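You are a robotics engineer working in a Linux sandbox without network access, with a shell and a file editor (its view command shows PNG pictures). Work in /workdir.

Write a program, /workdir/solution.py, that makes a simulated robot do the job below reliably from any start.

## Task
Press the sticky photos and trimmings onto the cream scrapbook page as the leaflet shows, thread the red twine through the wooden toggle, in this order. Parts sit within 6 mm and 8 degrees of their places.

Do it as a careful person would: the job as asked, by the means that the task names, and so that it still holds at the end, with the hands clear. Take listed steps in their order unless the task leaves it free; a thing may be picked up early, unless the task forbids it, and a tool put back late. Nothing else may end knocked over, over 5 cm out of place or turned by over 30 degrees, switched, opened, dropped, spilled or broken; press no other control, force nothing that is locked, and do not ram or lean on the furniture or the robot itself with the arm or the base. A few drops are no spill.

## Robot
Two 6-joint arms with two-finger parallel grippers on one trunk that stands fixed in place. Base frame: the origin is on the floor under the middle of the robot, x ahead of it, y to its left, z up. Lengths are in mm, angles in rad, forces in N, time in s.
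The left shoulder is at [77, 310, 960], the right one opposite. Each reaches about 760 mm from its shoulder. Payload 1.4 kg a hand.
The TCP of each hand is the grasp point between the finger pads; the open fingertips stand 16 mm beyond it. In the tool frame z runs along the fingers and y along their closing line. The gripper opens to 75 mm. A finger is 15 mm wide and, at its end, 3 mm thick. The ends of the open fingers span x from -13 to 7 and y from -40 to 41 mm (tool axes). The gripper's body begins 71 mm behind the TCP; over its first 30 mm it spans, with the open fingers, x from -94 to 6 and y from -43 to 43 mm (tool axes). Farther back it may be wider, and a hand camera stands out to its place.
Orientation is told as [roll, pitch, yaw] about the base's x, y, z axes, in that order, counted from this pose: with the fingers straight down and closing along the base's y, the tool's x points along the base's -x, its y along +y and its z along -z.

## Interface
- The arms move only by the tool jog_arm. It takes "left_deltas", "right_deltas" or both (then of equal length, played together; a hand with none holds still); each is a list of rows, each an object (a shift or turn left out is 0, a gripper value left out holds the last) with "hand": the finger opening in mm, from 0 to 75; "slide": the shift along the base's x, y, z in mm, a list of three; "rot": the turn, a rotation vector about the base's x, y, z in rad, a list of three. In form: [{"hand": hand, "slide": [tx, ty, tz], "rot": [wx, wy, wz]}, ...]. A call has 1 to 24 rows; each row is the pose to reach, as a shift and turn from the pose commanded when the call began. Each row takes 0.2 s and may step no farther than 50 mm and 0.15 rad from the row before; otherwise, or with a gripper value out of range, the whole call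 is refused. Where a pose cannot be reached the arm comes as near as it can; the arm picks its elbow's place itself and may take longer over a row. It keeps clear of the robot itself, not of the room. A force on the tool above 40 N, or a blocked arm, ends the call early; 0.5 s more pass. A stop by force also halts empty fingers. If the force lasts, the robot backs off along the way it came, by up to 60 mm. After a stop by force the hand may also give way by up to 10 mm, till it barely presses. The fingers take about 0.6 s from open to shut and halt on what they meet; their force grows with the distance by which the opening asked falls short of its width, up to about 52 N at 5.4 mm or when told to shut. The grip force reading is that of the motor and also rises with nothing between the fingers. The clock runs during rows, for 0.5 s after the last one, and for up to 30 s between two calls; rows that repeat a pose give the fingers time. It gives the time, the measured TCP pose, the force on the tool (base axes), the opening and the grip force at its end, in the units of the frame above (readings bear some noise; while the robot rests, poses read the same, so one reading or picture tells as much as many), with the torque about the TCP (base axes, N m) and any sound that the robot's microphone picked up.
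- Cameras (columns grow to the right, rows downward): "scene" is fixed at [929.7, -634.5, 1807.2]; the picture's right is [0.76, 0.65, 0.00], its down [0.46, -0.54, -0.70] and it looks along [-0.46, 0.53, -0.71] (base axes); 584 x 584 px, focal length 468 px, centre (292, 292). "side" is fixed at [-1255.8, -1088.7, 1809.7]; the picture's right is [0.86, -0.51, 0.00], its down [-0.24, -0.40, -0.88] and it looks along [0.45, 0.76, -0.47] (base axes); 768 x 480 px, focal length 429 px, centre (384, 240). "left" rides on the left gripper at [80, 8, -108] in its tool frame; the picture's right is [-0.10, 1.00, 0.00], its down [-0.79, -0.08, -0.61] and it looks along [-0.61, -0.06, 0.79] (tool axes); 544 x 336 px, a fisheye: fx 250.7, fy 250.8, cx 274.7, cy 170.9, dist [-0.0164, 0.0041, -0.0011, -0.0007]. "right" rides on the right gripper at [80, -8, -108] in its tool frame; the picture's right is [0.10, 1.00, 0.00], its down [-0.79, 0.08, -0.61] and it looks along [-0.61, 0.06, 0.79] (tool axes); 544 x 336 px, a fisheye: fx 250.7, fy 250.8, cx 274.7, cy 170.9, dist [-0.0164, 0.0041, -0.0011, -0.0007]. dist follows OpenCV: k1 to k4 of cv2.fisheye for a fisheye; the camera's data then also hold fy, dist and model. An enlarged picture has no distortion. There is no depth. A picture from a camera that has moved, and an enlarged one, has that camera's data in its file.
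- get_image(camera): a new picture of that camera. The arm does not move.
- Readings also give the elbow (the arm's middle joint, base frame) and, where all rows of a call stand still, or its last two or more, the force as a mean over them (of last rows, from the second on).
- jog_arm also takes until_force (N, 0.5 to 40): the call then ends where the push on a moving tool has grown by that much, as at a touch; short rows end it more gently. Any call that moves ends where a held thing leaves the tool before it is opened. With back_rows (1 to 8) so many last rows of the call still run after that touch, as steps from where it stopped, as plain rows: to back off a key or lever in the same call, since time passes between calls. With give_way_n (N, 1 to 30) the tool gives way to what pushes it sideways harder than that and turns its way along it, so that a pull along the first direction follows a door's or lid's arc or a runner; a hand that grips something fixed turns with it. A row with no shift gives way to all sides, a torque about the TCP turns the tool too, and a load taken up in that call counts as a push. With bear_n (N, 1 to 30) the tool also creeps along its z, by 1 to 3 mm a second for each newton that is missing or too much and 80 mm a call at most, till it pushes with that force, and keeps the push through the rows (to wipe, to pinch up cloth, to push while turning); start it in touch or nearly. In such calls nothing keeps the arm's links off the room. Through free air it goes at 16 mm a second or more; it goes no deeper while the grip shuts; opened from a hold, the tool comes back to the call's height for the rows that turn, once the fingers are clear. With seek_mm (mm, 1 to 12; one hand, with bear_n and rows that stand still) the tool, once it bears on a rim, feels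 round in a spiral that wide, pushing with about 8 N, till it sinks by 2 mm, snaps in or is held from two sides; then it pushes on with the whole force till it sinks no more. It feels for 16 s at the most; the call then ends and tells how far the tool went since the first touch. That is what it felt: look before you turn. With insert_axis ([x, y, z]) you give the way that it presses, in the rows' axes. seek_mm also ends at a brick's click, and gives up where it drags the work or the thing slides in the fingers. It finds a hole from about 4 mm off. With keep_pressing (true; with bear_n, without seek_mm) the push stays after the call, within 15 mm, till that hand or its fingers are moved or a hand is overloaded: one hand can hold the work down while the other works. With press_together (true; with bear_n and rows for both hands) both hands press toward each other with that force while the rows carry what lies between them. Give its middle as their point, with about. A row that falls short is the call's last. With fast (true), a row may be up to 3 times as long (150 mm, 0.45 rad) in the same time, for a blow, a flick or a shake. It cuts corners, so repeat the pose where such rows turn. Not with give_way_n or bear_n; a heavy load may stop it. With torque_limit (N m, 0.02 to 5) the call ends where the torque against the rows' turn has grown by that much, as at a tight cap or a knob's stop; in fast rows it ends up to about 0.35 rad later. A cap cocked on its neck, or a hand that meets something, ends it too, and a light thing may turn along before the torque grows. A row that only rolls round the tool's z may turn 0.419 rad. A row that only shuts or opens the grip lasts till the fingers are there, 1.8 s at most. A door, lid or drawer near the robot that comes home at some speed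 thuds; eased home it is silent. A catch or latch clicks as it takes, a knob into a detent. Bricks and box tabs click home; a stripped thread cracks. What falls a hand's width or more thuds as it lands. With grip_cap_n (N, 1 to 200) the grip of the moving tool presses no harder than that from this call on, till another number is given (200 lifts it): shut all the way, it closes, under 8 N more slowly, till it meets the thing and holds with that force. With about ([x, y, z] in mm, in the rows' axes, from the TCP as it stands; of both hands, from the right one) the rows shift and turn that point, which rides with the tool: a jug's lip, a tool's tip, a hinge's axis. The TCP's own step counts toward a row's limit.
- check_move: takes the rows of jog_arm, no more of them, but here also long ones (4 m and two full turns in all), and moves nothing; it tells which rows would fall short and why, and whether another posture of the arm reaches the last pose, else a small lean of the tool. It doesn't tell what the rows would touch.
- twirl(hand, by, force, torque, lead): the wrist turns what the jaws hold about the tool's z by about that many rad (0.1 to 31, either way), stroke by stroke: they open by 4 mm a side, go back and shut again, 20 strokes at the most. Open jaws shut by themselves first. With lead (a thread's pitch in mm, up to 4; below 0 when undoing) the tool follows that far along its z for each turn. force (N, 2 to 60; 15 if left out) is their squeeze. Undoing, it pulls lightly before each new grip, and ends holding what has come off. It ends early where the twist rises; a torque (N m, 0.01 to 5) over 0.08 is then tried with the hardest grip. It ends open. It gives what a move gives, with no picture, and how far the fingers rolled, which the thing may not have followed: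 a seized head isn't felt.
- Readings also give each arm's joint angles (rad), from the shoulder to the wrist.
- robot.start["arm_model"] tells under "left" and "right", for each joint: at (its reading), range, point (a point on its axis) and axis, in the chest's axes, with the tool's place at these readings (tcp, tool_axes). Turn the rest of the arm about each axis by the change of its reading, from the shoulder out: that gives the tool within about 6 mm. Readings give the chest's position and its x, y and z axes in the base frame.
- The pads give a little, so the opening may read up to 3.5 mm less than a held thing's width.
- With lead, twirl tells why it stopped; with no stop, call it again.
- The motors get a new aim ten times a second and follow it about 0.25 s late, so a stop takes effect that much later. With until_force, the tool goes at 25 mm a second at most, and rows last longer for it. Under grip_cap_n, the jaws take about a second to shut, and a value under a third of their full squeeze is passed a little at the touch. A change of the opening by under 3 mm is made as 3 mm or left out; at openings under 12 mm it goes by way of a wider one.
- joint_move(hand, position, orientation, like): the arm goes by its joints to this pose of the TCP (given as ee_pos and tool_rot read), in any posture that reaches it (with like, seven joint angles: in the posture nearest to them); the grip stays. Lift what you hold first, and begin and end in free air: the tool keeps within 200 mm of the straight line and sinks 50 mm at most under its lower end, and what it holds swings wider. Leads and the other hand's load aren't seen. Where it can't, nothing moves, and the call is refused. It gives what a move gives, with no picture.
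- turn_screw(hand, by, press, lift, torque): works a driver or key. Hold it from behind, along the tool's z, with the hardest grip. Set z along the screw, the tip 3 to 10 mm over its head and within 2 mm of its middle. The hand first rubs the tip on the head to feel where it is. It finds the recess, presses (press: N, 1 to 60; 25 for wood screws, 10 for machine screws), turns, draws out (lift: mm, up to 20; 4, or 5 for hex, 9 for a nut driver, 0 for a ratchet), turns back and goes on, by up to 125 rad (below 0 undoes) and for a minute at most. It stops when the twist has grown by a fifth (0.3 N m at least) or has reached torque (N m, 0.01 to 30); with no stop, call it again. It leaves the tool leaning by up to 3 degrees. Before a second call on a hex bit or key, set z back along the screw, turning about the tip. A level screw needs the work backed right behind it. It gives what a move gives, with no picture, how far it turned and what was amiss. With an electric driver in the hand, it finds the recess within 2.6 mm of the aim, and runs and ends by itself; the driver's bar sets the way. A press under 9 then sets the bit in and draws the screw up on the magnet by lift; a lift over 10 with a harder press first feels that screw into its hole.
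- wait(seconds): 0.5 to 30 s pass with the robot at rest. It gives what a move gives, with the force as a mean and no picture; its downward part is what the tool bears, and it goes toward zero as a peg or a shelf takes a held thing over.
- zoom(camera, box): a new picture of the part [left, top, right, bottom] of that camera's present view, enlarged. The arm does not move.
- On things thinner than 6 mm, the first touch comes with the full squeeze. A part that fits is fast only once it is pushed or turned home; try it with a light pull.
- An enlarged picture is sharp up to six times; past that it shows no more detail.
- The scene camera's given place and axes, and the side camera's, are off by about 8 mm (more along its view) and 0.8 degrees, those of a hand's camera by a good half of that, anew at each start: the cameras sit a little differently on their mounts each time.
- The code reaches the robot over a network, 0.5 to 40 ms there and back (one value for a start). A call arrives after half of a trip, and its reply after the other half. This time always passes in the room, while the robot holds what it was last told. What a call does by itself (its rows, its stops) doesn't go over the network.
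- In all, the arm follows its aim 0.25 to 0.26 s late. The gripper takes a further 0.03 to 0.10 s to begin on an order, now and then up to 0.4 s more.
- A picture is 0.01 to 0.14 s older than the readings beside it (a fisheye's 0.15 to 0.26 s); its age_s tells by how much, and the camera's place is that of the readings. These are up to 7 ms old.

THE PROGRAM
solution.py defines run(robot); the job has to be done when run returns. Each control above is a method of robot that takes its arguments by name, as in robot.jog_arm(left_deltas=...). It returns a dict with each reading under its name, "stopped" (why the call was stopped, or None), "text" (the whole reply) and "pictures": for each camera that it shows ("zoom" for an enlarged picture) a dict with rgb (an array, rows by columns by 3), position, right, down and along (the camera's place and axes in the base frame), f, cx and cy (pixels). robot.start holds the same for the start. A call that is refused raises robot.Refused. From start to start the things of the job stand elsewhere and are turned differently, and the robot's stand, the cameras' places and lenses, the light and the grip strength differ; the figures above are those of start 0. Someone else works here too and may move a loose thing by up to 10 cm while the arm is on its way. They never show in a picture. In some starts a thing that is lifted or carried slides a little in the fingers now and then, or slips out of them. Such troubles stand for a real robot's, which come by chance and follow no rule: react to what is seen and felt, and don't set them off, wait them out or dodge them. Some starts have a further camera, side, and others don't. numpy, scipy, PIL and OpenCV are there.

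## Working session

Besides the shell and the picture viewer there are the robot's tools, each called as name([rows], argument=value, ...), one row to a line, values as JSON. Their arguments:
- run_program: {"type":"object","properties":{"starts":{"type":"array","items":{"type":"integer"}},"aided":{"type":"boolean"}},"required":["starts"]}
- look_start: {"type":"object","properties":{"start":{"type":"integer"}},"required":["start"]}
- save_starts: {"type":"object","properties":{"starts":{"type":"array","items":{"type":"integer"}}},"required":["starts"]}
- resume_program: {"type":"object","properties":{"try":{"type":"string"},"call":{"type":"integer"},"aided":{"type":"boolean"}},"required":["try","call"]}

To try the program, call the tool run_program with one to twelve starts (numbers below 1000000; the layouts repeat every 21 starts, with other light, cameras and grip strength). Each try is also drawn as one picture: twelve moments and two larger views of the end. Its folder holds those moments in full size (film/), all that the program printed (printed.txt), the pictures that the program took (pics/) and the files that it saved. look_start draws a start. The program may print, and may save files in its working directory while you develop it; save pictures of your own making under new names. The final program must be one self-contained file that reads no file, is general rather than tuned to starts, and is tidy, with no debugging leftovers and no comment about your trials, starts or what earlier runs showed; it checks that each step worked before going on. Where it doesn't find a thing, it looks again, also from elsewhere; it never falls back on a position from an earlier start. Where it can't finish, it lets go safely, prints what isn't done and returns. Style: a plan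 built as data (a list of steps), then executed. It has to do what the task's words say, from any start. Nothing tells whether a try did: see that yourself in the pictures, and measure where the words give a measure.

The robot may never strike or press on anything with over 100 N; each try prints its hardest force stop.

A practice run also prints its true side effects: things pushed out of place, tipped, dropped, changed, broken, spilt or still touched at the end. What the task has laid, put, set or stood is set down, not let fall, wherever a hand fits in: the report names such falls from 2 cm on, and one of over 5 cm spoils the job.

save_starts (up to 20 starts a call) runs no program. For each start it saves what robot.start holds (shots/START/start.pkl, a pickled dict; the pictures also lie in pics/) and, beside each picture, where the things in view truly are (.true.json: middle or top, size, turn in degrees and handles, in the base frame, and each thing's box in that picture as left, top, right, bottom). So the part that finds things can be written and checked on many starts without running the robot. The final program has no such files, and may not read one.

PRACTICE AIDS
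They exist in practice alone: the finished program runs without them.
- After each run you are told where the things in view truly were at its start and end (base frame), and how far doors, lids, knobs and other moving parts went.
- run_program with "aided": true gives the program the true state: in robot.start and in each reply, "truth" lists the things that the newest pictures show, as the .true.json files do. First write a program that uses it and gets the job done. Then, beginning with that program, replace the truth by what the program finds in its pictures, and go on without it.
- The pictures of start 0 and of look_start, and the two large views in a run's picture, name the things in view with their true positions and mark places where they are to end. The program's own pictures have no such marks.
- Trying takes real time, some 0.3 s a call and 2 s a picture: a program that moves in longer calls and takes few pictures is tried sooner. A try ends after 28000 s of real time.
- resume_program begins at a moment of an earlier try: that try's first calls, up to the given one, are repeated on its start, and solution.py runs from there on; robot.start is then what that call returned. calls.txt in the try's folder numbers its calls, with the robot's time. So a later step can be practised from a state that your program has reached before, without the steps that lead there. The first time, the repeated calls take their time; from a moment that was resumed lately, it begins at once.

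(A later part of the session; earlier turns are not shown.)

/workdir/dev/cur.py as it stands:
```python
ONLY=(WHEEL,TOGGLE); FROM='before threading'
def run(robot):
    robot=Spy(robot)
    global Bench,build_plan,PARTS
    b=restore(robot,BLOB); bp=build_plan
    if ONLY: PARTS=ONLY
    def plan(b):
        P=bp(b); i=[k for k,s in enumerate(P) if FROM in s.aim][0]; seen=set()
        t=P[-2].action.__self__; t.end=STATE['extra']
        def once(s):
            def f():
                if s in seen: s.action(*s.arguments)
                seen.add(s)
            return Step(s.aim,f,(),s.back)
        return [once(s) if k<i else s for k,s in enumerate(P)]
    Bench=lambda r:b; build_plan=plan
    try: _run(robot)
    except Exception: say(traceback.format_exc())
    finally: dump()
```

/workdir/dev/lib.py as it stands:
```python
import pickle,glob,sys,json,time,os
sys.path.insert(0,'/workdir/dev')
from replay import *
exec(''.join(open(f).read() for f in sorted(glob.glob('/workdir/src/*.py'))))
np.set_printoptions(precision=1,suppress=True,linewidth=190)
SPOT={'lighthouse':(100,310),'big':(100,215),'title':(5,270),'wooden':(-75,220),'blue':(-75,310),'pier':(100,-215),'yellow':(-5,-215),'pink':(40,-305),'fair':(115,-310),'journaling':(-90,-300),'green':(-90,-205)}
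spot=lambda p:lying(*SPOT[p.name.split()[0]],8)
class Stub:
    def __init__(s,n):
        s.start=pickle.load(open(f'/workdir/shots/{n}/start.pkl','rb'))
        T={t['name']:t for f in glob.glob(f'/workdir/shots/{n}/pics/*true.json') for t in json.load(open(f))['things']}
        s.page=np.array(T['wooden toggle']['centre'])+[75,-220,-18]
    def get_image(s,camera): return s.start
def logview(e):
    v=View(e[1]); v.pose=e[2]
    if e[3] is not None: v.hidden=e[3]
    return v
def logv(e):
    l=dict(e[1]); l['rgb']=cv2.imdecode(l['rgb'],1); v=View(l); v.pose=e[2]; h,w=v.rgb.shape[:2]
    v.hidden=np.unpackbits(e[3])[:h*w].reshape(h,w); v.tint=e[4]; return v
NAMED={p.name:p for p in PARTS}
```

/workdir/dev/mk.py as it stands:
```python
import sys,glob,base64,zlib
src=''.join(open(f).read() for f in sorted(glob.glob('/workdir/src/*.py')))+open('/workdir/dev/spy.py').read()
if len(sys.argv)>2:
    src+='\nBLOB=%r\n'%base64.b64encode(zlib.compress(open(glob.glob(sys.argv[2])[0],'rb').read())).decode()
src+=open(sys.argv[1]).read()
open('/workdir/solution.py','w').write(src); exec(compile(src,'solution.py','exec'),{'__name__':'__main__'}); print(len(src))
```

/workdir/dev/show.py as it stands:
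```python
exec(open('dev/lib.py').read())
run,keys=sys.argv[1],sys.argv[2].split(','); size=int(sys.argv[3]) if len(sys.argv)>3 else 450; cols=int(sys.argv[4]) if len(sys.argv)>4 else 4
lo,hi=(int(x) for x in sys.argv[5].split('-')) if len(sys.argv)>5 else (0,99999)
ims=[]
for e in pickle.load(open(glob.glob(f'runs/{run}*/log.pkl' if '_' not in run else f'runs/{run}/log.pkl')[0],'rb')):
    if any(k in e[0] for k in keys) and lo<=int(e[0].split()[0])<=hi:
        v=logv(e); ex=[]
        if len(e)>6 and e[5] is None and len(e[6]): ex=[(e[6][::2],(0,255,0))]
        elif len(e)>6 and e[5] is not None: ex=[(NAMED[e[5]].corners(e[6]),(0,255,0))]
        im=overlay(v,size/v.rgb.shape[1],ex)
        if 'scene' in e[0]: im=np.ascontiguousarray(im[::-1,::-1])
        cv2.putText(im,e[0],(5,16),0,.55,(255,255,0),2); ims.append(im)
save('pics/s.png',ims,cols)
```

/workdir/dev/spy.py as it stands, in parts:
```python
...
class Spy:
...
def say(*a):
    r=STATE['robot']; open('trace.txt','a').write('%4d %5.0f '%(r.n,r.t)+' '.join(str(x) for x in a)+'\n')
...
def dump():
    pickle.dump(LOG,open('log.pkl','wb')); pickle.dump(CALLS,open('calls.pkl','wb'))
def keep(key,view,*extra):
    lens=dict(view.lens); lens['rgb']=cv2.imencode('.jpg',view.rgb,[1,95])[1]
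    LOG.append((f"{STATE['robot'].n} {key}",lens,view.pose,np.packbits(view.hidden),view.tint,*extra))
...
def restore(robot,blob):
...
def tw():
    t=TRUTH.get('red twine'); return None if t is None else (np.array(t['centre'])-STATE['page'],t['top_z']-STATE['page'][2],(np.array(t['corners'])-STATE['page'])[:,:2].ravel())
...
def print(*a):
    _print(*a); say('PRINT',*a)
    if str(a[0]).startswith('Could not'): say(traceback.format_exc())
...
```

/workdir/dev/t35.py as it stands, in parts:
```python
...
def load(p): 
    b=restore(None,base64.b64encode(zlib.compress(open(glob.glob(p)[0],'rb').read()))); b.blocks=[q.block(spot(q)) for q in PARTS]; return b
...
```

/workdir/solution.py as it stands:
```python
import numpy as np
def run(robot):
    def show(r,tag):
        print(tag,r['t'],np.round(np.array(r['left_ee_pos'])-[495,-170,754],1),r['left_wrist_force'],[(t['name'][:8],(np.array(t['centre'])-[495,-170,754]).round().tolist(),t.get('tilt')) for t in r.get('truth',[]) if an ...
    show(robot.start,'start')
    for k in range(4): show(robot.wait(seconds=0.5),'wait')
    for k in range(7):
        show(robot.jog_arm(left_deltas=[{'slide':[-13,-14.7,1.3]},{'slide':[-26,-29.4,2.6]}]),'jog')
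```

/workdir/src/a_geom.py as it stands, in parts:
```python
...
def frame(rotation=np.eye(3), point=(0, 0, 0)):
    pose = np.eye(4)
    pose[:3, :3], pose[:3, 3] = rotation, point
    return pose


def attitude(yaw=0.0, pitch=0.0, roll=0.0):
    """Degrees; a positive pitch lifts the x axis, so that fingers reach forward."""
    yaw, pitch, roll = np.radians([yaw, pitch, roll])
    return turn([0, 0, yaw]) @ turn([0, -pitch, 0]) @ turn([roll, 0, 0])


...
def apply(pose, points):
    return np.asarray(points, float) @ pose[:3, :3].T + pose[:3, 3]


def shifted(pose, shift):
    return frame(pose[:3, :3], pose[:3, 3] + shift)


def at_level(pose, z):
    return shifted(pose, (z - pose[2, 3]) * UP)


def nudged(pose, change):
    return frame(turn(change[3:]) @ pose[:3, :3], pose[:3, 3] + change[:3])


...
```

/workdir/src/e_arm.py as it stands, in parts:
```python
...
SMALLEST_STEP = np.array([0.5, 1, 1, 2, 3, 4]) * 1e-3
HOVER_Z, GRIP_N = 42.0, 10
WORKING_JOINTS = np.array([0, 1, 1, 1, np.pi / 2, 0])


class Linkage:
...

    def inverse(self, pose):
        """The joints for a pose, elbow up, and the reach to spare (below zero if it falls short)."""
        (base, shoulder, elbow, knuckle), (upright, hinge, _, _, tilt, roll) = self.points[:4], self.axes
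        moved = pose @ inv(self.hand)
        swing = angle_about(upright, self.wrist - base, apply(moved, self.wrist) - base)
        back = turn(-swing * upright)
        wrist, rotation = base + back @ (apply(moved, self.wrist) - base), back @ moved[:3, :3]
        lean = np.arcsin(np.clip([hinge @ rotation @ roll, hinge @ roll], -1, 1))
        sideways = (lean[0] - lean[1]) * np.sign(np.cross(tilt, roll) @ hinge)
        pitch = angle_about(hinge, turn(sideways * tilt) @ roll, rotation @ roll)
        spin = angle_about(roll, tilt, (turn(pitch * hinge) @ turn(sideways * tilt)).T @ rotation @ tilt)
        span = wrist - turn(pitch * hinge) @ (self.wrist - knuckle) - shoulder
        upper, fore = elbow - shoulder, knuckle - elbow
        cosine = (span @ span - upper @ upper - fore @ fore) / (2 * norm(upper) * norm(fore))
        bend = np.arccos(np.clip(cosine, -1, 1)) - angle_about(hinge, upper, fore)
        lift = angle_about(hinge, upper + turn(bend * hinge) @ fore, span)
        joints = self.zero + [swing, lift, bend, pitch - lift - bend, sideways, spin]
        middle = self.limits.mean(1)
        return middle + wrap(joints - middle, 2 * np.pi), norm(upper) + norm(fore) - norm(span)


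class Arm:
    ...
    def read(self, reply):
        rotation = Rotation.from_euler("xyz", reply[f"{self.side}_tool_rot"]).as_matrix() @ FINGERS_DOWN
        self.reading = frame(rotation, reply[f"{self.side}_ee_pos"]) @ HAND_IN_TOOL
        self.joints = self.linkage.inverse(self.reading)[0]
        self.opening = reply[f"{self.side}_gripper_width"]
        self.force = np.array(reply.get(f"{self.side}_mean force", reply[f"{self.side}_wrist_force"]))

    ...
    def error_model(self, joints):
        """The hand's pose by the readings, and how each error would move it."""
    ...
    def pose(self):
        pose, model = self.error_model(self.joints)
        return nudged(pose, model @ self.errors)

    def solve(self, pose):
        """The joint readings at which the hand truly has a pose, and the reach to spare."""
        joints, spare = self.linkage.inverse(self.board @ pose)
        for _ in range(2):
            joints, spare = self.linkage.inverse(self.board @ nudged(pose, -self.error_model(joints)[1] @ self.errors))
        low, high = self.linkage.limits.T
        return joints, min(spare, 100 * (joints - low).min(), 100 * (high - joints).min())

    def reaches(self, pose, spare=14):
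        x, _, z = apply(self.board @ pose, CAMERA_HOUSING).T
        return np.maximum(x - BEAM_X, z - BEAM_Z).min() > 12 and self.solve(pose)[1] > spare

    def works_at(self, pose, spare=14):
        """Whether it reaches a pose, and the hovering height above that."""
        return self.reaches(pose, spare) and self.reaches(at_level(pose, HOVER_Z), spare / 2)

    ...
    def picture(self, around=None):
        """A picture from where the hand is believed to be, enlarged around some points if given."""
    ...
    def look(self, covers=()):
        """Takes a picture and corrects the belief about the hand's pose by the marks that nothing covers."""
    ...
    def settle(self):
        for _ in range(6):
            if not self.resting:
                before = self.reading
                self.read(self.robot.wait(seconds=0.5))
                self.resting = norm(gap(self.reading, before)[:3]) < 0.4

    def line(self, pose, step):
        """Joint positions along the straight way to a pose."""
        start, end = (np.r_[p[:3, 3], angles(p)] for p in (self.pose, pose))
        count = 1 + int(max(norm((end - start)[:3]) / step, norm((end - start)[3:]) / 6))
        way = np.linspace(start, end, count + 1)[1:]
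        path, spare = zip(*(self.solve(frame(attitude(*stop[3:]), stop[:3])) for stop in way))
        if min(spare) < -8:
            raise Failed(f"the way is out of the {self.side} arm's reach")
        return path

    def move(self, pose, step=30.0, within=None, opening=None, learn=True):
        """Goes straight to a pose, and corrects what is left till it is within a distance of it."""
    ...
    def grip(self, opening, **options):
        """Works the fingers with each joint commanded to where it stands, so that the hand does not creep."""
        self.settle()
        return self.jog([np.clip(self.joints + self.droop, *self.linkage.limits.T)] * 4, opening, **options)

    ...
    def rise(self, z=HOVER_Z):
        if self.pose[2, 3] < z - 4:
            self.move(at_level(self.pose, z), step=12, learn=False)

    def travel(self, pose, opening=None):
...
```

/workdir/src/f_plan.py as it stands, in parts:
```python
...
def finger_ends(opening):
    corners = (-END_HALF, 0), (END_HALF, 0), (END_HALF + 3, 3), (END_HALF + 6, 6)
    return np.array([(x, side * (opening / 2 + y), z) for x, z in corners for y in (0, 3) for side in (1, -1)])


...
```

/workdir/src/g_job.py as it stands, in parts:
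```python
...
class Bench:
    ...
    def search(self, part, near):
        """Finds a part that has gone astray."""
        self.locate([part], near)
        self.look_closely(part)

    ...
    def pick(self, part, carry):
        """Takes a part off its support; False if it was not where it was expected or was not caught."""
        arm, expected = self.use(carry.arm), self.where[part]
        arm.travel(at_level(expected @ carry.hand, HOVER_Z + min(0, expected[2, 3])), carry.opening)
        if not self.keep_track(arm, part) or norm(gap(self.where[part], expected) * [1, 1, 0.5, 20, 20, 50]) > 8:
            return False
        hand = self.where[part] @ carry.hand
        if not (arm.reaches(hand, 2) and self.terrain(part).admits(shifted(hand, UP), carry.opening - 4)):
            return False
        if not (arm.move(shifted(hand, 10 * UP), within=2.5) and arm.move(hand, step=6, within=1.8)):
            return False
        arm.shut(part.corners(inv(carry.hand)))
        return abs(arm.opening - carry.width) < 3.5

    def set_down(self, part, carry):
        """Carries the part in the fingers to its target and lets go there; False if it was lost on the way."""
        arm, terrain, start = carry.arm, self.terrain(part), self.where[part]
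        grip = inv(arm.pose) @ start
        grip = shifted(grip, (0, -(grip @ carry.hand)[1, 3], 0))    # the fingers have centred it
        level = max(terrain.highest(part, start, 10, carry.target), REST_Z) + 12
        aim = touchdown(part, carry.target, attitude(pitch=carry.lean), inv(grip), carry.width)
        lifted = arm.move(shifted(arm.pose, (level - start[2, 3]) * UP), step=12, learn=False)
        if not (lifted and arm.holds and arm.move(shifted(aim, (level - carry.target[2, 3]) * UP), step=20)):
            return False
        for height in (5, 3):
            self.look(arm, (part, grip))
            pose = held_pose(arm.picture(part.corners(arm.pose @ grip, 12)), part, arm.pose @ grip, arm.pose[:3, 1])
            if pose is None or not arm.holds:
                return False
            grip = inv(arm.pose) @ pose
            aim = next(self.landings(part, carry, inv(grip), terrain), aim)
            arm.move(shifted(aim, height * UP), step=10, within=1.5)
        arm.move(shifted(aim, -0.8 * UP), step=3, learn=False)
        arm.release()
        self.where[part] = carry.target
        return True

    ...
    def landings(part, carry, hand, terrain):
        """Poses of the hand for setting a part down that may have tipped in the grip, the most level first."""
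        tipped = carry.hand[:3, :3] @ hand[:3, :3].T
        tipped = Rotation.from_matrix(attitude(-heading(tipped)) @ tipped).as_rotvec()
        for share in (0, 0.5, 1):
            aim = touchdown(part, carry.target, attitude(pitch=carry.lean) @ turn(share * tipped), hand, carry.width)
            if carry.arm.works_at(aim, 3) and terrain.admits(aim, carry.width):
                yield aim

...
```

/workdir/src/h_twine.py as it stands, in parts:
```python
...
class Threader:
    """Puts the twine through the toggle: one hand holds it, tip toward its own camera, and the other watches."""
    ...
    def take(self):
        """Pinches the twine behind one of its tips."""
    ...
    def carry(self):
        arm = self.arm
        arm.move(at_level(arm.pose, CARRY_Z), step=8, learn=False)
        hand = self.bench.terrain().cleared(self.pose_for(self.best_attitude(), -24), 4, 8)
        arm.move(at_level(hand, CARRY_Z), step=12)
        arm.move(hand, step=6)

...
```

View /workdir/pics/s.png

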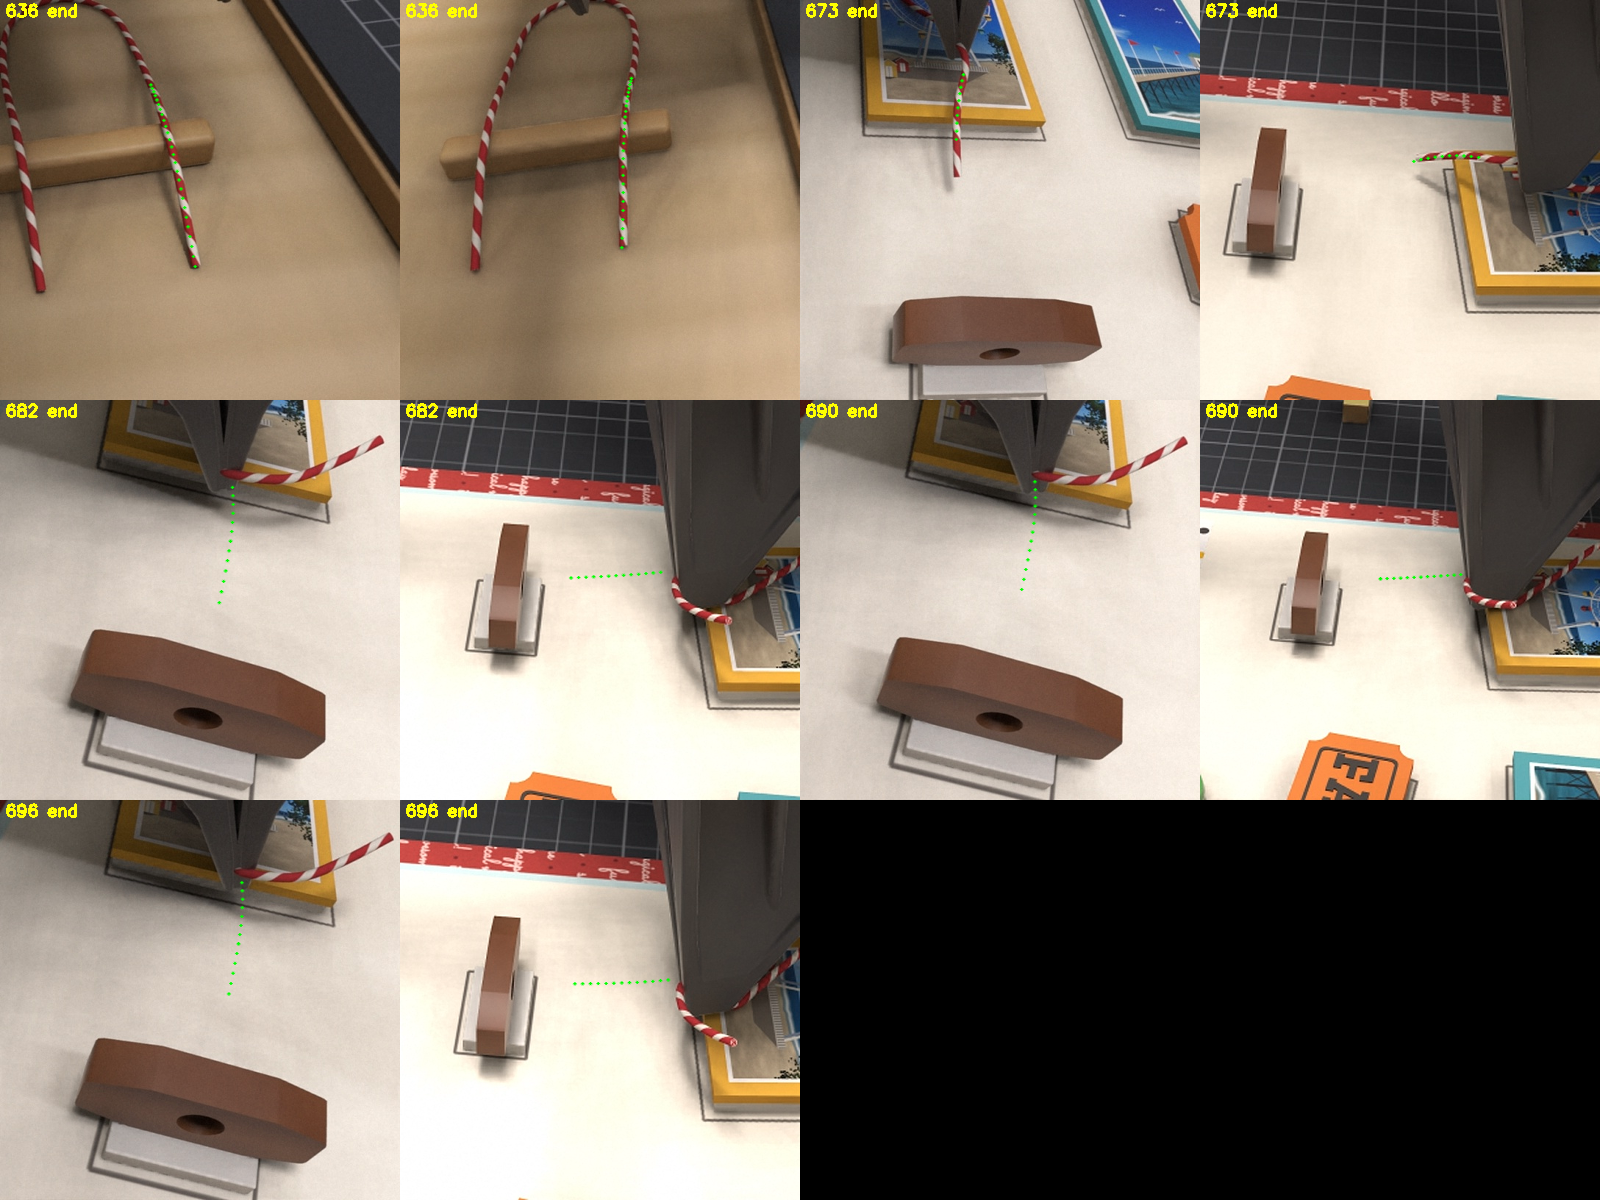

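```bash
cd /workdir && rm -rf src_bak3 && cp -r src src_bak3 && python - <<'E'
import re
def sub(f,a,b):
    s=open(f).read(); assert s.count(a)==1,(f,a,s.count(a)); open(f,'w').write(s.replace(a,b))
f='src/e_arm.py'
sub(f,'''HOVER_Z, GRIP_N = 42.0, 10
''','''HOVER_Z, GRIP_N = 42.0, 10
SLACK = 5.0                                                    # reach left unused: a straight arm is unsteady
''')
sub(f,'''    def inverse(self, pose):
        """The joints for a pose, elbow up, and the reach to spare (below zero if it falls short)."""
''','''    def inverse(self, pose, slack=0.0):
        """The joints for a pose, elbow up and short of full stretch by some slack, and the reach to spare."""
''')
sub(f,'''        cosine = (span @ span - upper @ upper - fore @ fore) / (2 * norm(upper) * norm(fore))
''','''        stretch = min(norm(span), norm(upper) + norm(fore) - slack)
        cosine = (stretch ** 2 - upper @ upper - fore @ fore) / (2 * norm(upper) * norm(fore))
''')
sub(f,'''        joints, spare = self.linkage.inverse(self.board @ pose)
        for _ in range(2):
            joints, spare = self.linkage.inverse(self.board @ nudged(pose, -self.error_model(joints)[1] @ self.errors))
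''','''        joints, spare = self.linkage.inverse(self.board @ pose, SLACK)
        for _ in range(2):
            reading = nudged(pose, -self.error_model(joints)[1] @ self.errors)
            joints, spare = self.linkage.inverse(self.board @ reading, SLACK)
''')
sub(f,'''        if min(spare) < -8:
''','''        if spare[-1] < -8 or min(spare) < -25:
''')
sub(f,'''        if self.pose[2, 3] < z - 4:
            self.move(at_level(self.pose, z), step=12, learn=False)
''','''        """Goes straight up till it is at a height; False if it was stopped."""
        above = at_level(self.pose, z)
        return all(self.move(shifted(above, extra * UP), step=12, learn=False)
                   for extra in (0, 3, 6) if self.pose[2, 3] < z - 4)
''')
f='src/g_job.py'
sub(f,'arm.reaches(hand, 2)','arm.reaches(hand, SLACK)')
sub(f,'carry.arm.works_at(aim, 3)','carry.arm.reaches(aim, SLACK)')
sub(f,'''REST_Z) + 12
''','''REST_Z) + 15
''')
sub(f,'''        lifted = arm.move(shifted(arm.pose, (level - start[2, 3]) * UP), step=12, learn=False)
''','''        lifted = arm.rise(arm.pose[2, 3] + level - start[2, 3])
''')
E
cat dev/x8.py; grep -h "held " runs/037_start2[47]/trace.txt | sed 's/.*moved//; s/true.*//' | tr -d '[]' | awk '{m=0; for(i=1;i<=3;i++) if($i*$i>m) m=$i*$i; printf "%.1f ", sqrt(m)}'
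```

```text
def run(robot):
    robot=Spy(robot)
    try:
        b=restore(robot,BLOB); p=LIGHTHOUSE; a=b.arms[1]
        def press(off,F,secs):
            _,hand=choose_touch([a],b.terrain(),apply(b.where[p],(*off,p.height)))
            a.travel(at_level(hand,HOVER_Z),0); b.look(a)
            if a.opening>3: a.shut()
            a.move(shifted(hand,5*UP),step=12,within=2); a.move(shifted(hand,-UP),step=3,learn=False)
            a.push(-F*UP); r=robot.wait(seconds=secs); say('waited',r['text'][-300:].replace('\n',' ')); a.rise()
        def lift():
            b.inspect(a,p); c=choose_carry([a],b.terrain(p),p,b.where[p],p.target,14); b.pick(p,c); P=a.pose
            for dz in(2,5,12):
                a.move(shifted(P,dz*UP),step=3); b.look(a); say('lift',dz,p6(a.pose),a.force,tr(p))
            a.move(P,step=3,within=1); a.release(); a.rise()
        press((0,0),33,5); lift()
        for off in((30,18),(30,-18),(-30,18),(-30,-18),(0,0)): press(off,26,3)
        lift()
    except Exception: say(traceback.format_exc()); print(traceback.format_exc())
    finally: dump()
0.3 0.0 3.0 0.8 0.7 0.1 1.0 0.1 1.7 1.0 1.1 0.0 1.1 0.3 1.5 0.6 1.0 0.0 2.2 0.3 2.1 0.3 1.0 0.2 0.4 0.1 0.7 0.0 0.7 0.0 1.1 1.3 0.7 0.6 1.3 0.1 1.2 0.5 1.1 0.1 1.0 0.6 0.9 0.0 1.2 0.4 
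```

```bash
cd /workdir && cat > dev/x9.py <<'E'
def run(robot):
    robot=Spy(robot)
    try:
        b=restore(robot,BLOB); t=Threader(b)
        def pinch(self,arm,hand):
            arm.move(shifted(hand, 28 * UP), opening=TWINE_JAWS)
            b.look(arm)
            arm.move(shifted(hand, 10 * UP), step=10, within=2)
            arm.move(hand, step=5, within=2)
            arm.grip(JAW,grip_cap_n=CAP); arm.settle(); arm.load=finger_ends(0); arm.gripped=0
            r=CALLS[-1][3]; print('pinched',arm.opening,r[arm.side+'_grip_force'])
        Threader.pinch=pinch
        t.take(); a=t.arm
        def pic(tag):
            v=a.picture(apply(a.pose,[(-45,y,z) for y in(-35,35) for z in(-10,20)]+[(0,0,0)])); keep('p %s %.1f'%(tag,a.opening),v,None,apply(a.pose,t.end))
        a.move(at_level(a.pose, CARRY_Z), step=8, learn=False); pic('up')
        t.carry(); pic('carried'); P=a.pose
        for k in range(10):
            a.move(frame(attitude((15,-10)[k%2],5,(-30,-20,-25)[k%3]),P[:3,3]+((-18,0)[k%2],(5,-5,0)[k%3],(-4,3)[k%2])),step=2.5); pic(k)
        print(a.opening,tw())
    except Exception: say(traceback.format_exc()); print(traceback.format_exc())
    finally: dump()
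E
(echo "JAW=1.5; CAP=10"; cat dev/x9.py) > dev/cur.py; python dev/mk.py dev/cur.py 'runs/037_start27/cp_560_*'
```

```text
119938
```

resume_program(try="037_start27", call=560, aided=true)

```text
start 27: the program ran to its end; ended at 663 s after 73 calls; force stops 0; side effects: sp twine is still touched; picture: runs/039_start27/film.png
truly, at the start (base frame, mm): big wheel photo middle [545.0, -5.0, 766.0], turned -90.0 degrees; pier photo middle [545.0, -435.0, 766.0], turned -90.0 degrees; lighthouse photo middle [545.0, 90.0, 766.0], turned -90.0 degrees; title banner middle [450.0, 50.0, 766.0], turned -90.0 degrees; journaling tag middle [355.0, -520.0, 766.0], turned -90.0 degrees; fair ticket middle [560.0, -530.0, 766.0], turned -90.0 degrees; pink heart middle [484.0, -525.0, 766.0], turned -90.0 degrees; yellow star middle [443.0, -435.0, 766.0], turned -90.0 degrees; stitched green button middle [355.0, -425.0, 766.0], turned -90.0 degrees; stitched blue button middle [370.0, 90.0, 766.0], turned -90.0 degrees; wooden toggle middle [370.0, 0.0, 772.0], turned -90.0 degrees; red twine middle [562.0, 262.0, 745.0]; scrapbook page middle [445.0, -220.0, 755.0], turned -90.0 degrees; black project board middle [445.0, -220.0, 751.0], turned -90.0 degrees
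truly, at the end (base frame, mm): big wheel photo middle [461.0, -128.0, 759.0], turned -84.0 degrees; pier photo middle [468.0, -220.0, 759.0], turned -90.0 degrees; lighthouse photo middle [457.0, -312.0, 759.0], turned -96.0 degrees; title banner middle [550.0, -219.0, 759.0], turned -90.0 degrees; journaling tag middle [360.0, -308.0, 759.0], turned -98.0 degrees; fair ticket middle [381.0, -221.0, 760.0], turned -98.0 degrees; pink heart middle [551.0, -103.0, 760.0], turned -78.0 degrees; yellow star middle [553.0, -335.0, 760.0], turned -90.0 degrees; stitched green button middle [334.0, -220.0, 760.0], turned -90.0 degrees; stitched blue button middle [359.0, -324.0, 767.0], turned -94.0 degrees; wooden toggle middle [364.0, -132.0, 766.0], turned -90.0 degrees; red twine middle [460.0, -90.0, 763.0]; scrapbook page middle [445.0, -219.0, 755.0], turned -90.0 degrees; black project board middle [445.0, -220.0, 751.0], turned -90.0 degrees; page leaflet middle [827.0, -118.0, 873.0], turned -96.0 degrees
pinched 2.1 0.1
1.7 (array([ 15., 130.,   9.]), np.float64(22.0), array([-52.,  96.,   3.,  88.,  35., 218.,  35., 218.]))
```

```bash
cd /workdir; python dev/show.py 039_start27 " p " 260 6; grep -o "_grip_force': [0-9.]*" <(python -c "
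import pickle
for c in pickle.load(open('runs/039_start27/calls.pkl','rb'))[24:]: print({'left_grip_force':c[3].get('left_grip_force')})") | awk '{printf "%s ",$2}'
```

```text
0.1 0.1 0.0 43.7 0.1 1.2 1.8 1.9  1.6 1.3 1.5 1.8 1.6 1.2  1.4 1.5  1.5 1.7 1.7  1.3 1.6  1.4 1.7  1.8 1.7  1.6 1.6 1.5  0.7 2.3  1.1 1.8 1.7  1.5 1.8  1.6 1.1  
```

View /workdir/pics/s.png

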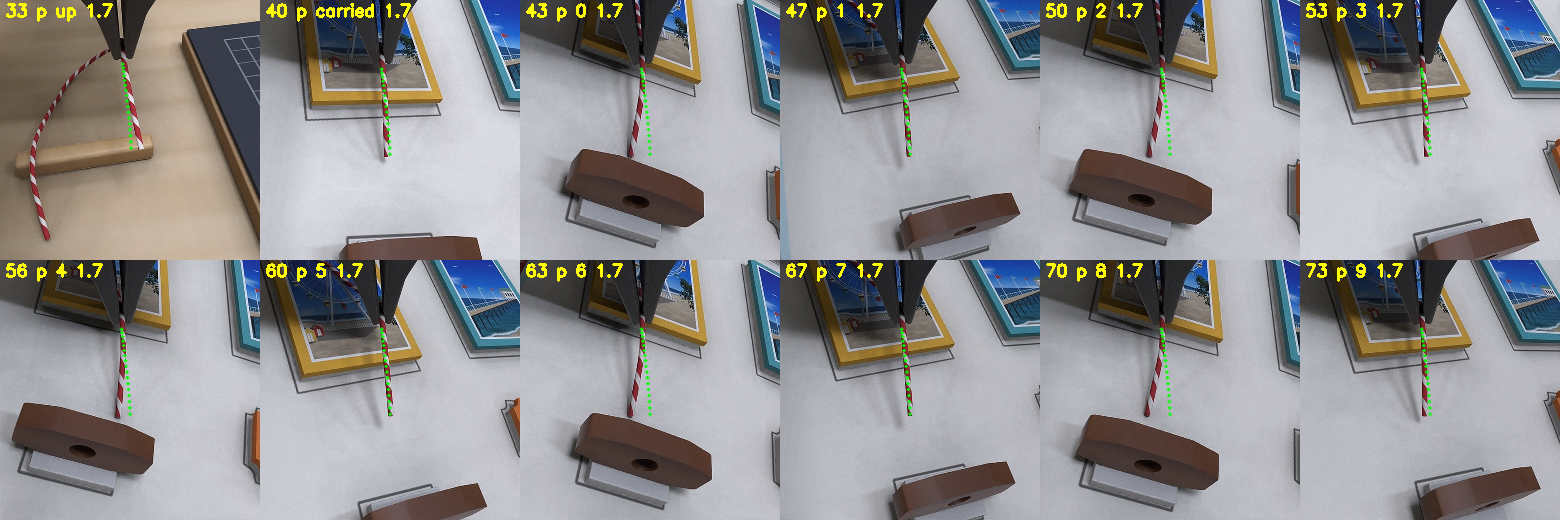

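```bash
cd /workdir && cat > dev/t46.py <<'E'
import pickle,glob,os,numpy as np
np.set_printoptions(precision=1,suppress=True,linewidth=200)
for d in sorted(glob.glob('runs/03[57]_start*')):
    if not os.path.exists(d+'/calls.pkl'): continue
    C=[c for c in pickle.load(open(d+'/calls.pkl','rb')) if c[1] in('jog_arm','wait')]; out={'left':[],'right':[]}
    for i in range(1,len(C)-5):
        for s in out:
            rows=C[i][2].get(s+'_deltas')
            if rows and rows[-1].get('hand')==16.0:
                j=i+1
                while j<len(C) and not any('hand' in r for r in C[j][2].get(s+'_deltas',[])): j+=1
                out[s].append(round(C[j-1][3][s+'_gripper_width']-16,1))
    print(d[5:],out)
E
python dev/t46.py; python - <<'E'
import pickle
for n,k,kw,r in pickle.load(open('/workdir/runs/039_start27/calls.pkl','rb'))[18:32]: print(n,k,r.get('t'),r.get('left_gripper_width'),r.get('left_grip_force'),[x.get('hand') for x in kw.get('left_deltas',[])])
for n,k,kw,r in pickle.load(open('/workdir/runs/037_start24/calls.pkl','rb'))[633:645]: print(n,k,r.get('t'),r.get('left_gripper_width'),r.get('left_grip_force'),[x.get('hand') for x in kw.get('left_deltas',[])])
E
```

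```text
035_start10 {'left': [], 'right': []}
035_start11 {'left': [1.7], 'right': [-0.9, 0.8]}
035_start12 {'left': [-0.8], 'right': [-0.8, -0.8]}
035_start13 {'left': [-1.2, 1.6, 0.8], 'right': []}
035_start14 {'left': [-1.0], 'right': [0.8, -0.6]}
035_start16 {'left': [], 'right': []}
035_start17 {'left': [-1.1], 'right': [0.9, -1.1]}
035_start18 {'left': [-0.9], 'right': [0.7, -0.9]}
035_start19 {'left': [-0.8], 'right': [1.7, 0.6]}
035_start28 {'left': [0.2], 'right': [0.5, -1.2]}
035_start8 {'left': [-0.9, 0.9, -0.9], 'right': []}
035_start9 {'left': [-0.9, -0.9, -0.9], 'right': []}
037_start10 {'left': [-1.1, 1.1, 0.7, -0.5, 0.7], 'right': []}
037_start16 {'left': [-0.7], 'right': [-1.0, -1.0, -0.7, -1.0]}
037_start22 {'left': [], 'right': []}
037_start23 {'left': [], 'right': []}
037_start24 {'left': [-0.9], 'right': [1.6, -0.9, 1.8, -1.1, -0.9]}
037_start27 {'left': [0.4], 'right': [-1.1, -1.1]}
037_start30 {'left': [-0.9, 1.3, 1.6, -0.9, -0.9], 'right': []}
037_start33 {'left': [], 'right': []}
037_start36 {'left': [-1.0, -1.0, -1.0, -1.0, 0.7], 'right': []}
19 jog_arm 596.9 16.4 0.0 [16.0, 16.0, 16.0]
20 wait 597.9 16.4 0.0 []
21 get_image None None None []
22 jog_arm 599.2 16.4 0.0 [None, None, None]
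23 wait 600.2 16.4 0.1 []
24 jog_arm 601.2 16.4 0.1 [None, None]
25 wait 602.2 16.4 0.1 []
26 jog_arm 603.4 16.4 0.1 [None, None, None]
27 wait 604.4 16.4 0.0 []
28 jog_arm 606.2 0.0 43.7 [1.5, 1.5, 1.5, 1.5]
29 wait 607.3 2.1 0.1 []
30 jog_arm 610.3 1.7 1.2 [None, None, None, None, None, None, None]
31 wait 611.4 1.7 1.8 []
32 wait 612.4 1.7 1.9 []
634 wait 659.1 75.1 0.1 []
635 get_image None None None []
636 zoom None None None []
637 jog_arm 660.5 57.0 0.2 [16.0, 16.0, 16.0]
638 wait 661.5 42.1 0.1 []
639 wait 662.5 27.0 0.1 []
640 wait 663.6 18.1 0.1 []
641 wait 664.6 15.1 0.0 []
642 wait 665.6 15.1 0.2 []
643 get_image None None None []
644 jog_arm 666.9 15.1 0.1 [None, None, None]
645 wait 667.9 15.1 0.1 []
```

```bash
cd /workdir && cat > dev/x10.py <<'E'
def run(robot):
    robot=Spy(robot)
    try:
        b=restore(robot,BLOB); t=Threader(b)
        def pinch(self,arm,hand):
            arm.move(shifted(hand, 28 * UP), opening=TWINE_JAWS)
            b.look(arm)
            arm.move(shifted(hand, 10 * UP), step=10, within=2)
            arm.move(hand, step=5, within=2)
            def state():
                r=CALLS[-1][3]; return (arm.opening,r[arm.side+'_grip_force'])
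            for cap in(10,200):
              for first,cmd in((16,1.5),(12,1.5),(8,1.5),(20,1.5),(None,1.0),(None,2.0),(None,1.5),(16,1.0),(16,2.0),(16,2.5)):
                if first: arm.grip(first)
                o=arm.opening; arm.grip(cmd,grip_cap_n=cap); s=[state()]
                for k in range(3): arm.read(robot.wait(seconds=.5)); s.append(state())
                print(cap,first,o,cmd,s)
            v=arm.picture(apply(arm.pose,[(-45,y,z) for y in(-35,35) for z in(-10,20)]+[(0,0,0)])); keep('p ',v)
        Threader.pinch=pinch
        t.take()
    except Exception: say(traceback.format_exc()); print(traceback.format_exc())
    finally: dump()
E
python dev/mk.py dev/x10.py 'runs/037_start27/cp_560_*'
```

```text
119862
```

resume_program(try="037_start27", call=560, aided=true)

```text
start 27: the program ran to its end; ended at 759 s after 157 calls; force stops 0; side effects: sp twine is still touched; picture: runs/040_start27/film.png
truly, at the start (base frame, mm): big wheel photo middle [545.0, -5.0, 766.0], turned -90.0 degrees; pier photo middle [545.0, -435.0, 766.0], turned -90.0 degrees; lighthouse photo middle [545.0, 90.0, 766.0], turned -90.0 degrees; title banner middle [450.0, 50.0, 766.0], turned -90.0 degrees; journaling tag middle [355.0, -520.0, 766.0], turned -90.0 degrees; fair ticket middle [560.0, -530.0, 766.0], turned -90.0 degrees; pink heart middle [484.0, -525.0, 766.0], turned -90.0 degrees; yellow star middle [443.0, -435.0, 766.0], turned -90.0 degrees; stitched green button middle [355.0, -425.0, 766.0], turned -90.0 degrees; stitched blue button middle [370.0, 90.0, 766.0], turned -90.0 degrees; wooden toggle middle [370.0, 0.0, 772.0], turned -90.0 degrees; red twine middle [562.0, 262.0, 745.0]; scrapbook page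 middle [445.0, -220.0, 755.0], turned -90.0 degrees; black project board middle [445.0, -220.0, 751.0], turned -90.0 degrees
truly, at the end (base frame, mm): big wheel photo middle [461.0, -128.0, 759.0], turned -84.0 degrees; pier photo middle [468.0, -220.0, 759.0], turned -90.0 degrees; lighthouse photo middle [457.0, -312.0, 759.0], turned -96.0 degrees; title banner middle [550.0, -219.0, 759.0], turned -90.0 degrees; journaling tag middle [360.0, -307.0, 759.0], turned -98.0 degrees; fair ticket middle [381.0, -221.0, 760.0], turned -98.0 degrees; pink heart middle [551.0, -103.0, 760.0], turned -78.0 degrees; yellow star middle [553.0, -335.0, 760.0], turned -90.0 degrees; stitched green button middle [334.0, -220.0, 760.0], turned -90.0 degrees; stitched blue button middle [359.0, -324.0, 767.0], turned -94.0 degrees; wooden toggle middle [364.0, -132.0, 766.0], turned -90.0 degrees; red twine middle [555.0, 254.0, 746.0]; scrapbook page middle [445.0, -219.0, 755.0], turned -90.0 degrees; black project board middle [445.0, -220.0, 751.0], turned -90.0 degrees
10 16 16.4 1.5 [(2.1, 0.0), (0.0, 43.5), (2.1, 0.4), (2.1, 0.1)]
10 12 11.8 1.5 [(1.9, 1.0), (1.9, 1.2), (1.9, 0.9), (1.9, 0.8)]
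10 8 7.6 1.5 [(1.9, 0.1), (1.9, 0.6), (1.9, 0.4), (1.9, 0.1)]
10 20 19.9 1.5 [(1.9, 0.2), (1.9, 0.7), (1.9, 0.5), (1.9, 0.6)]
10 None 1.9 1.0 [(0.0, 43.8), (0.0, 43.5), (0.0, 42.9), (0.0, 44.0)]
10 None 0.0 2.0 [(2.1, 0.1), (2.1, 0.1), (2.1, 0.0), (2.1, 0.1)]
10 None 2.1 1.5 [(1.9, 1.1), (1.9, 0.7), (1.9, 0.6), (1.9, 0.6)]
10 16 15.8 1.0 [(1.1, 9.6), (1.1, 10.6), (1.1, 9.4), (1.1, 9.8)]
10 16 16.0 2.0 [(2.5, 0.1), (2.5, 0.0), (2.5, 0.0), (2.5, 0.0)]
10 16 15.5 2.5 [(1.9, 0.9), (1.9, 0.5), (1.9, 0.3), (1.9, 0.4)]
200 16 15.8 1.5 [(1.9, 0.8), (1.9, 0.9), (1.9, 0.6), (1.9, 0.7)]
200 12 11.8 1.5 [(1.9, 1.1), (1.9, 1.4), (1.9, 1.2), (1.9, 1.2)]
200 8 7.6 1.5 [(1.5, 4.2), (1.5, 4.5), (1.5, 4.0), (1.5, 4.5)]
200 20 20.4 1.5 [(1.5, 3.3), (1.5, 3.8), (1.5, 3.6), (1.5, 3.1)]
200 None 1.5 1.0 [(1.5, 4.1), (1.5, 3.5), (1.5, 3.8), (1.5, 3.5)]
200 None 1.5 2.0 [(1.5, 3.5), (1.5, 3.9), (1.5, 3.4), (1.5, 3.5)]
200 None 1.5 1.5 [(1.5, 3.6), (1.5, 3.4), (1.5, 3.1), (1.5, 3.6)]
200 16 16.6 1.0 [(0.0, 39.0), (0.0, 38.9), (0.0, 38.4), (0.0, 38.6)]
200 16 16.0 2.0 [(2.1, 0.0), (2.1, 0.1), (2.1, 0.1), (2.1, 0.0)]
200 16 16.0 2.5 [(2.1, 0.0), (2.1, 0.0), (2.1, 0.0), (2.1, 0.0)]
```

```bash
cd /workdir && python - <<'E'
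import pickle,glob,re
for d in sorted(glob.glob('runs/037_start*')):
    try: n0=int(re.search(r'(\d+) +\d+ took',open(d+'/trace.txt').read()).group(1))
    except Exception: continue
    print(d[5:],[(r.get('left_gripper_width'),r.get('left_grip_force')) for n,k,kw,r in pickle.load(open(d+'/calls.pkl','rb')) if n0<=n<n0+30 and k in('jog_arm','wait')][::3])
E
cat > /tmp/p.py <<'E'
s=open('/workdir/dev/x10.py').read()
a=s.index('            for cap in'); b=s.index('                if first')
s=s[:a]+'''            for cap,first,cmd in [(c,f,0) for c in(2,3,4,5,7) for f in(16,10,16)]+[(200,f,1.25) for f in(16,12,8,16,12,8)]+[(5,f,1.25) for f in(16,12,8,16,12,8)]:
'''+s[b:]
open('/workdir/dev/x10.py','w').write(s)
E
python /tmp/p.py; python dev/mk.py dev/x10.py 'runs/037_start27/cp_560_*'
```

```text
037_start10 [(0.0, 46.8), (0.0, 46.6), (0.0, 46.5), (0.0, 46.4), (0.0, 46.4), (0.0, 46.6), (0.0, 46.1), (0.0, 46.3)]
037_start16 [(0.0, 40.0), (0.0, 40.1), (0.0, 40.4), (0.0, 41.1), (0.0, 40.6), (0.0, 40.3), (0.0, 40.1), (0.0, 40.5)]
037_start24 [(0.0, 19.2), (0.0, 18.3), (0.0, 18.9), (0.0, 17.9), (0.0, 18.2), (0.0, 18.7), (0.0, 18.3)]
037_start27 [(0.0, 29.1), (0.0, 27.2), (0.0, 27.2), (0.0, 27.1), (0.0, 27.4), (0.0, 27.2)]
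037_start30 [(1.1, 8.0), (1.1, 8.5), (1.1, 8.1), (1.1, 8.5), (1.1, 8.3), (1.1, 8.3), (1.1, 8.6), (1.1, 7.9)]
037_start36 [(0.0, 47.4), (0.0, 47.4), (0.0, 46.9), (0.0, 47.4), (0.0, 47.5), (0.0, 47.1), (0.0, 46.9), (0.0, 47.1)]
119865
```

resume_program(try="037_start27", call=560, aided=true)

```text
start 27: the program ran to its end; ended at 825 s after 216 calls; force stops 0; side effects: sp twine is still touched; picture: runs/041_start27/film.png
truly, at the start (base frame, mm): big wheel photo middle [545.0, -5.0, 766.0], turned -90.0 degrees; pier photo middle [545.0, -435.0, 766.0], turned -90.0 degrees; lighthouse photo middle [545.0, 90.0, 766.0], turned -90.0 degrees; title banner middle [450.0, 50.0, 766.0], turned -90.0 degrees; journaling tag middle [355.0, -520.0, 766.0], turned -90.0 degrees; fair ticket middle [560.0, -530.0, 766.0], turned -90.0 degrees; pink heart middle [484.0, -525.0, 766.0], turned -90.0 degrees; yellow star middle [443.0, -435.0, 766.0], turned -90.0 degrees; stitched green button middle [355.0, -425.0, 766.0], turned -90.0 degrees; stitched blue button middle [370.0, 90.0, 766.0], turned -90.0 degrees; wooden toggle middle [370.0, 0.0, 772.0], turned -90.0 degrees; red twine middle [562.0, 262.0, 745.0]; scrapbook page middle [445.0, -220.0, 755.0], turned -90.0 degrees; black project board middle [445.0, -220.0, 751.0], turned -90.0 degrees
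truly, at the end (base frame, mm): big wheel photo middle [461.0, -128.0, 759.0], turned -84.0 degrees; pier photo middle [468.0, -220.0, 759.0], turned -90.0 degrees; lighthouse photo middle [457.0, -312.0, 759.0], turned -96.0 degrees; title banner middle [550.0, -219.0, 759.0], turned -90.0 degrees; journaling tag middle [360.0, -307.0, 759.0], turned -98.0 degrees; fair ticket middle [381.0, -221.0, 760.0], turned -98.0 degrees; pink heart middle [551.0, -103.0, 760.0], turned -78.0 degrees; yellow star middle [553.0, -335.0, 760.0], turned -90.0 degrees; stitched green button middle [334.0, -220.0, 760.0], turned -90.0 degrees; stitched blue button middle [359.0, -324.0, 767.0], turned -94.0 degrees; wooden toggle middle [364.0, -132.0, 766.0], turned -90.0 degrees; red twine middle [561.0, 260.0, 745.0]; scrapbook page middle [445.0, -219.0, 755.0], turned -90.0 degrees; black project board middle [445.0, -220.0, 751.0], turned -90.0 degrees; page leaflet middle [827.0, -118.0, 873.0], turned -96.0 degrees
2 16 16.4 0 [(0.0, 28.1), (0.0, 28.2), (0.0, 28.3), (0.0, 27.8)]
2 10 10.1 0 [(0.0, 32.5), (0.0, 31.9), (0.0, 32.3), (0.0, 32.2)]
2 16 16.0 0 [(0.0, 43.8), (0.0, 43.8), (0.0, 43.5), (0.0, 43.5)]
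3 16 16.0 0 [(1.3, 6.9), (1.3, 6.7), (1.3, 6.3), (1.3, 7.0)]
3 10 10.3 0 [(0.0, 30.6), (0.0, 31.0), (0.0, 31.3), (0.0, 30.2)]
3 16 16.0 0 [(1.3, 6.7), (1.3, 7.4), (1.3, 6.6), (1.3, 7.1)]
4 16 16.4 0 [(1.7, 3.0), (1.7, 2.7), (1.7, 2.2), (1.7, 2.9)]
4 10 9.2 0 [(0.0, 43.1), (0.0, 43.1), (0.0, 43.2), (0.0, 42.7)]
4 16 16.0 0 [(1.3, 6.2), (1.3, 6.6), (1.3, 5.9), (1.3, 6.0)]
5 16 16.2 0 [(1.5, 4.5), (1.5, 4.3), (1.5, 4.0), (1.5, 4.4)]
5 10 10.5 0 [(0.0, 24.3), (0.0, 23.8), (0.0, 24.2), (0.0, 24.4)]
5 16 16.0 0 [(1.1, 6.5), (1.1, 6.0), (1.1, 5.9), (1.1, 5.9)]
7 16 16.2 0 [(1.3, 4.9), (1.3, 5.0), (1.3, 4.9), (1.3, 4.4)]
7 10 10.3 0 [(0.0, 26.6), (0.0, 26.4), (0.0, 26.2), (0.0, 26.0)]
7 16 16.0 0 [(1.1, 6.2), (1.1, 5.8), (1.1, 5.6), (1.1, 6.3)]
200 16 16.2 1.25 [(0.0, 41.6), (0.0, 41.9), (0.0, 41.2), (0.0, 42.1)]
200 12 12.0 1.25 [(0.0, 43.0), (0.0, 42.9), (0.0, 43.0), (0.0, 43.4)]
200 8 8.0 1.25 [(0.0, 43.0), (0.0, 42.9), (0.0, 43.1), (0.0, 43.1)]
200 16 16.0 1.25 [(0.0, 42.9), (0.0, 43.4), (0.0, 42.5), (0.0, 43.1)]
200 12 12.0 1.25 [(0.0, 43.0), (0.0, 43.1), (0.0, 43.0), (0.0, 42.7)]
200 8 8.0 1.25 [(0.0, 43.0), (0.0, 42.3), (0.0, 43.1), (0.0, 42.8)]
5 16 16.0 1.25 [(1.1, 5.7), (1.1, 5.4), (1.1, 5.0), (1.1, 5.4)]
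5 12 12.0 1.25 [(1.1, 6.0), (1.1, 6.1), (1.1, 6.0), (1.1, 5.8)]
5 8 8.0 1.25 [(1.1, 5.8), (1.1, 5.8), (1.1, 5.9), (1.1, 5.7)]
5 16 16.0 1.25 [(0.0, 27.2), (0.0, 27.4), (0.0, 26.7), (0.0, 27.5)]
5 12 12.0 1.25 [(0.8, 3.7), (0.8, 4.7), (0.8, 4.4), (0.8, 4.4)]
5 8 7.8 1.25 [(0.6, 5.6), (0.6, 5.7), (0.6, 5.4), (0.6, 5.8)]
```

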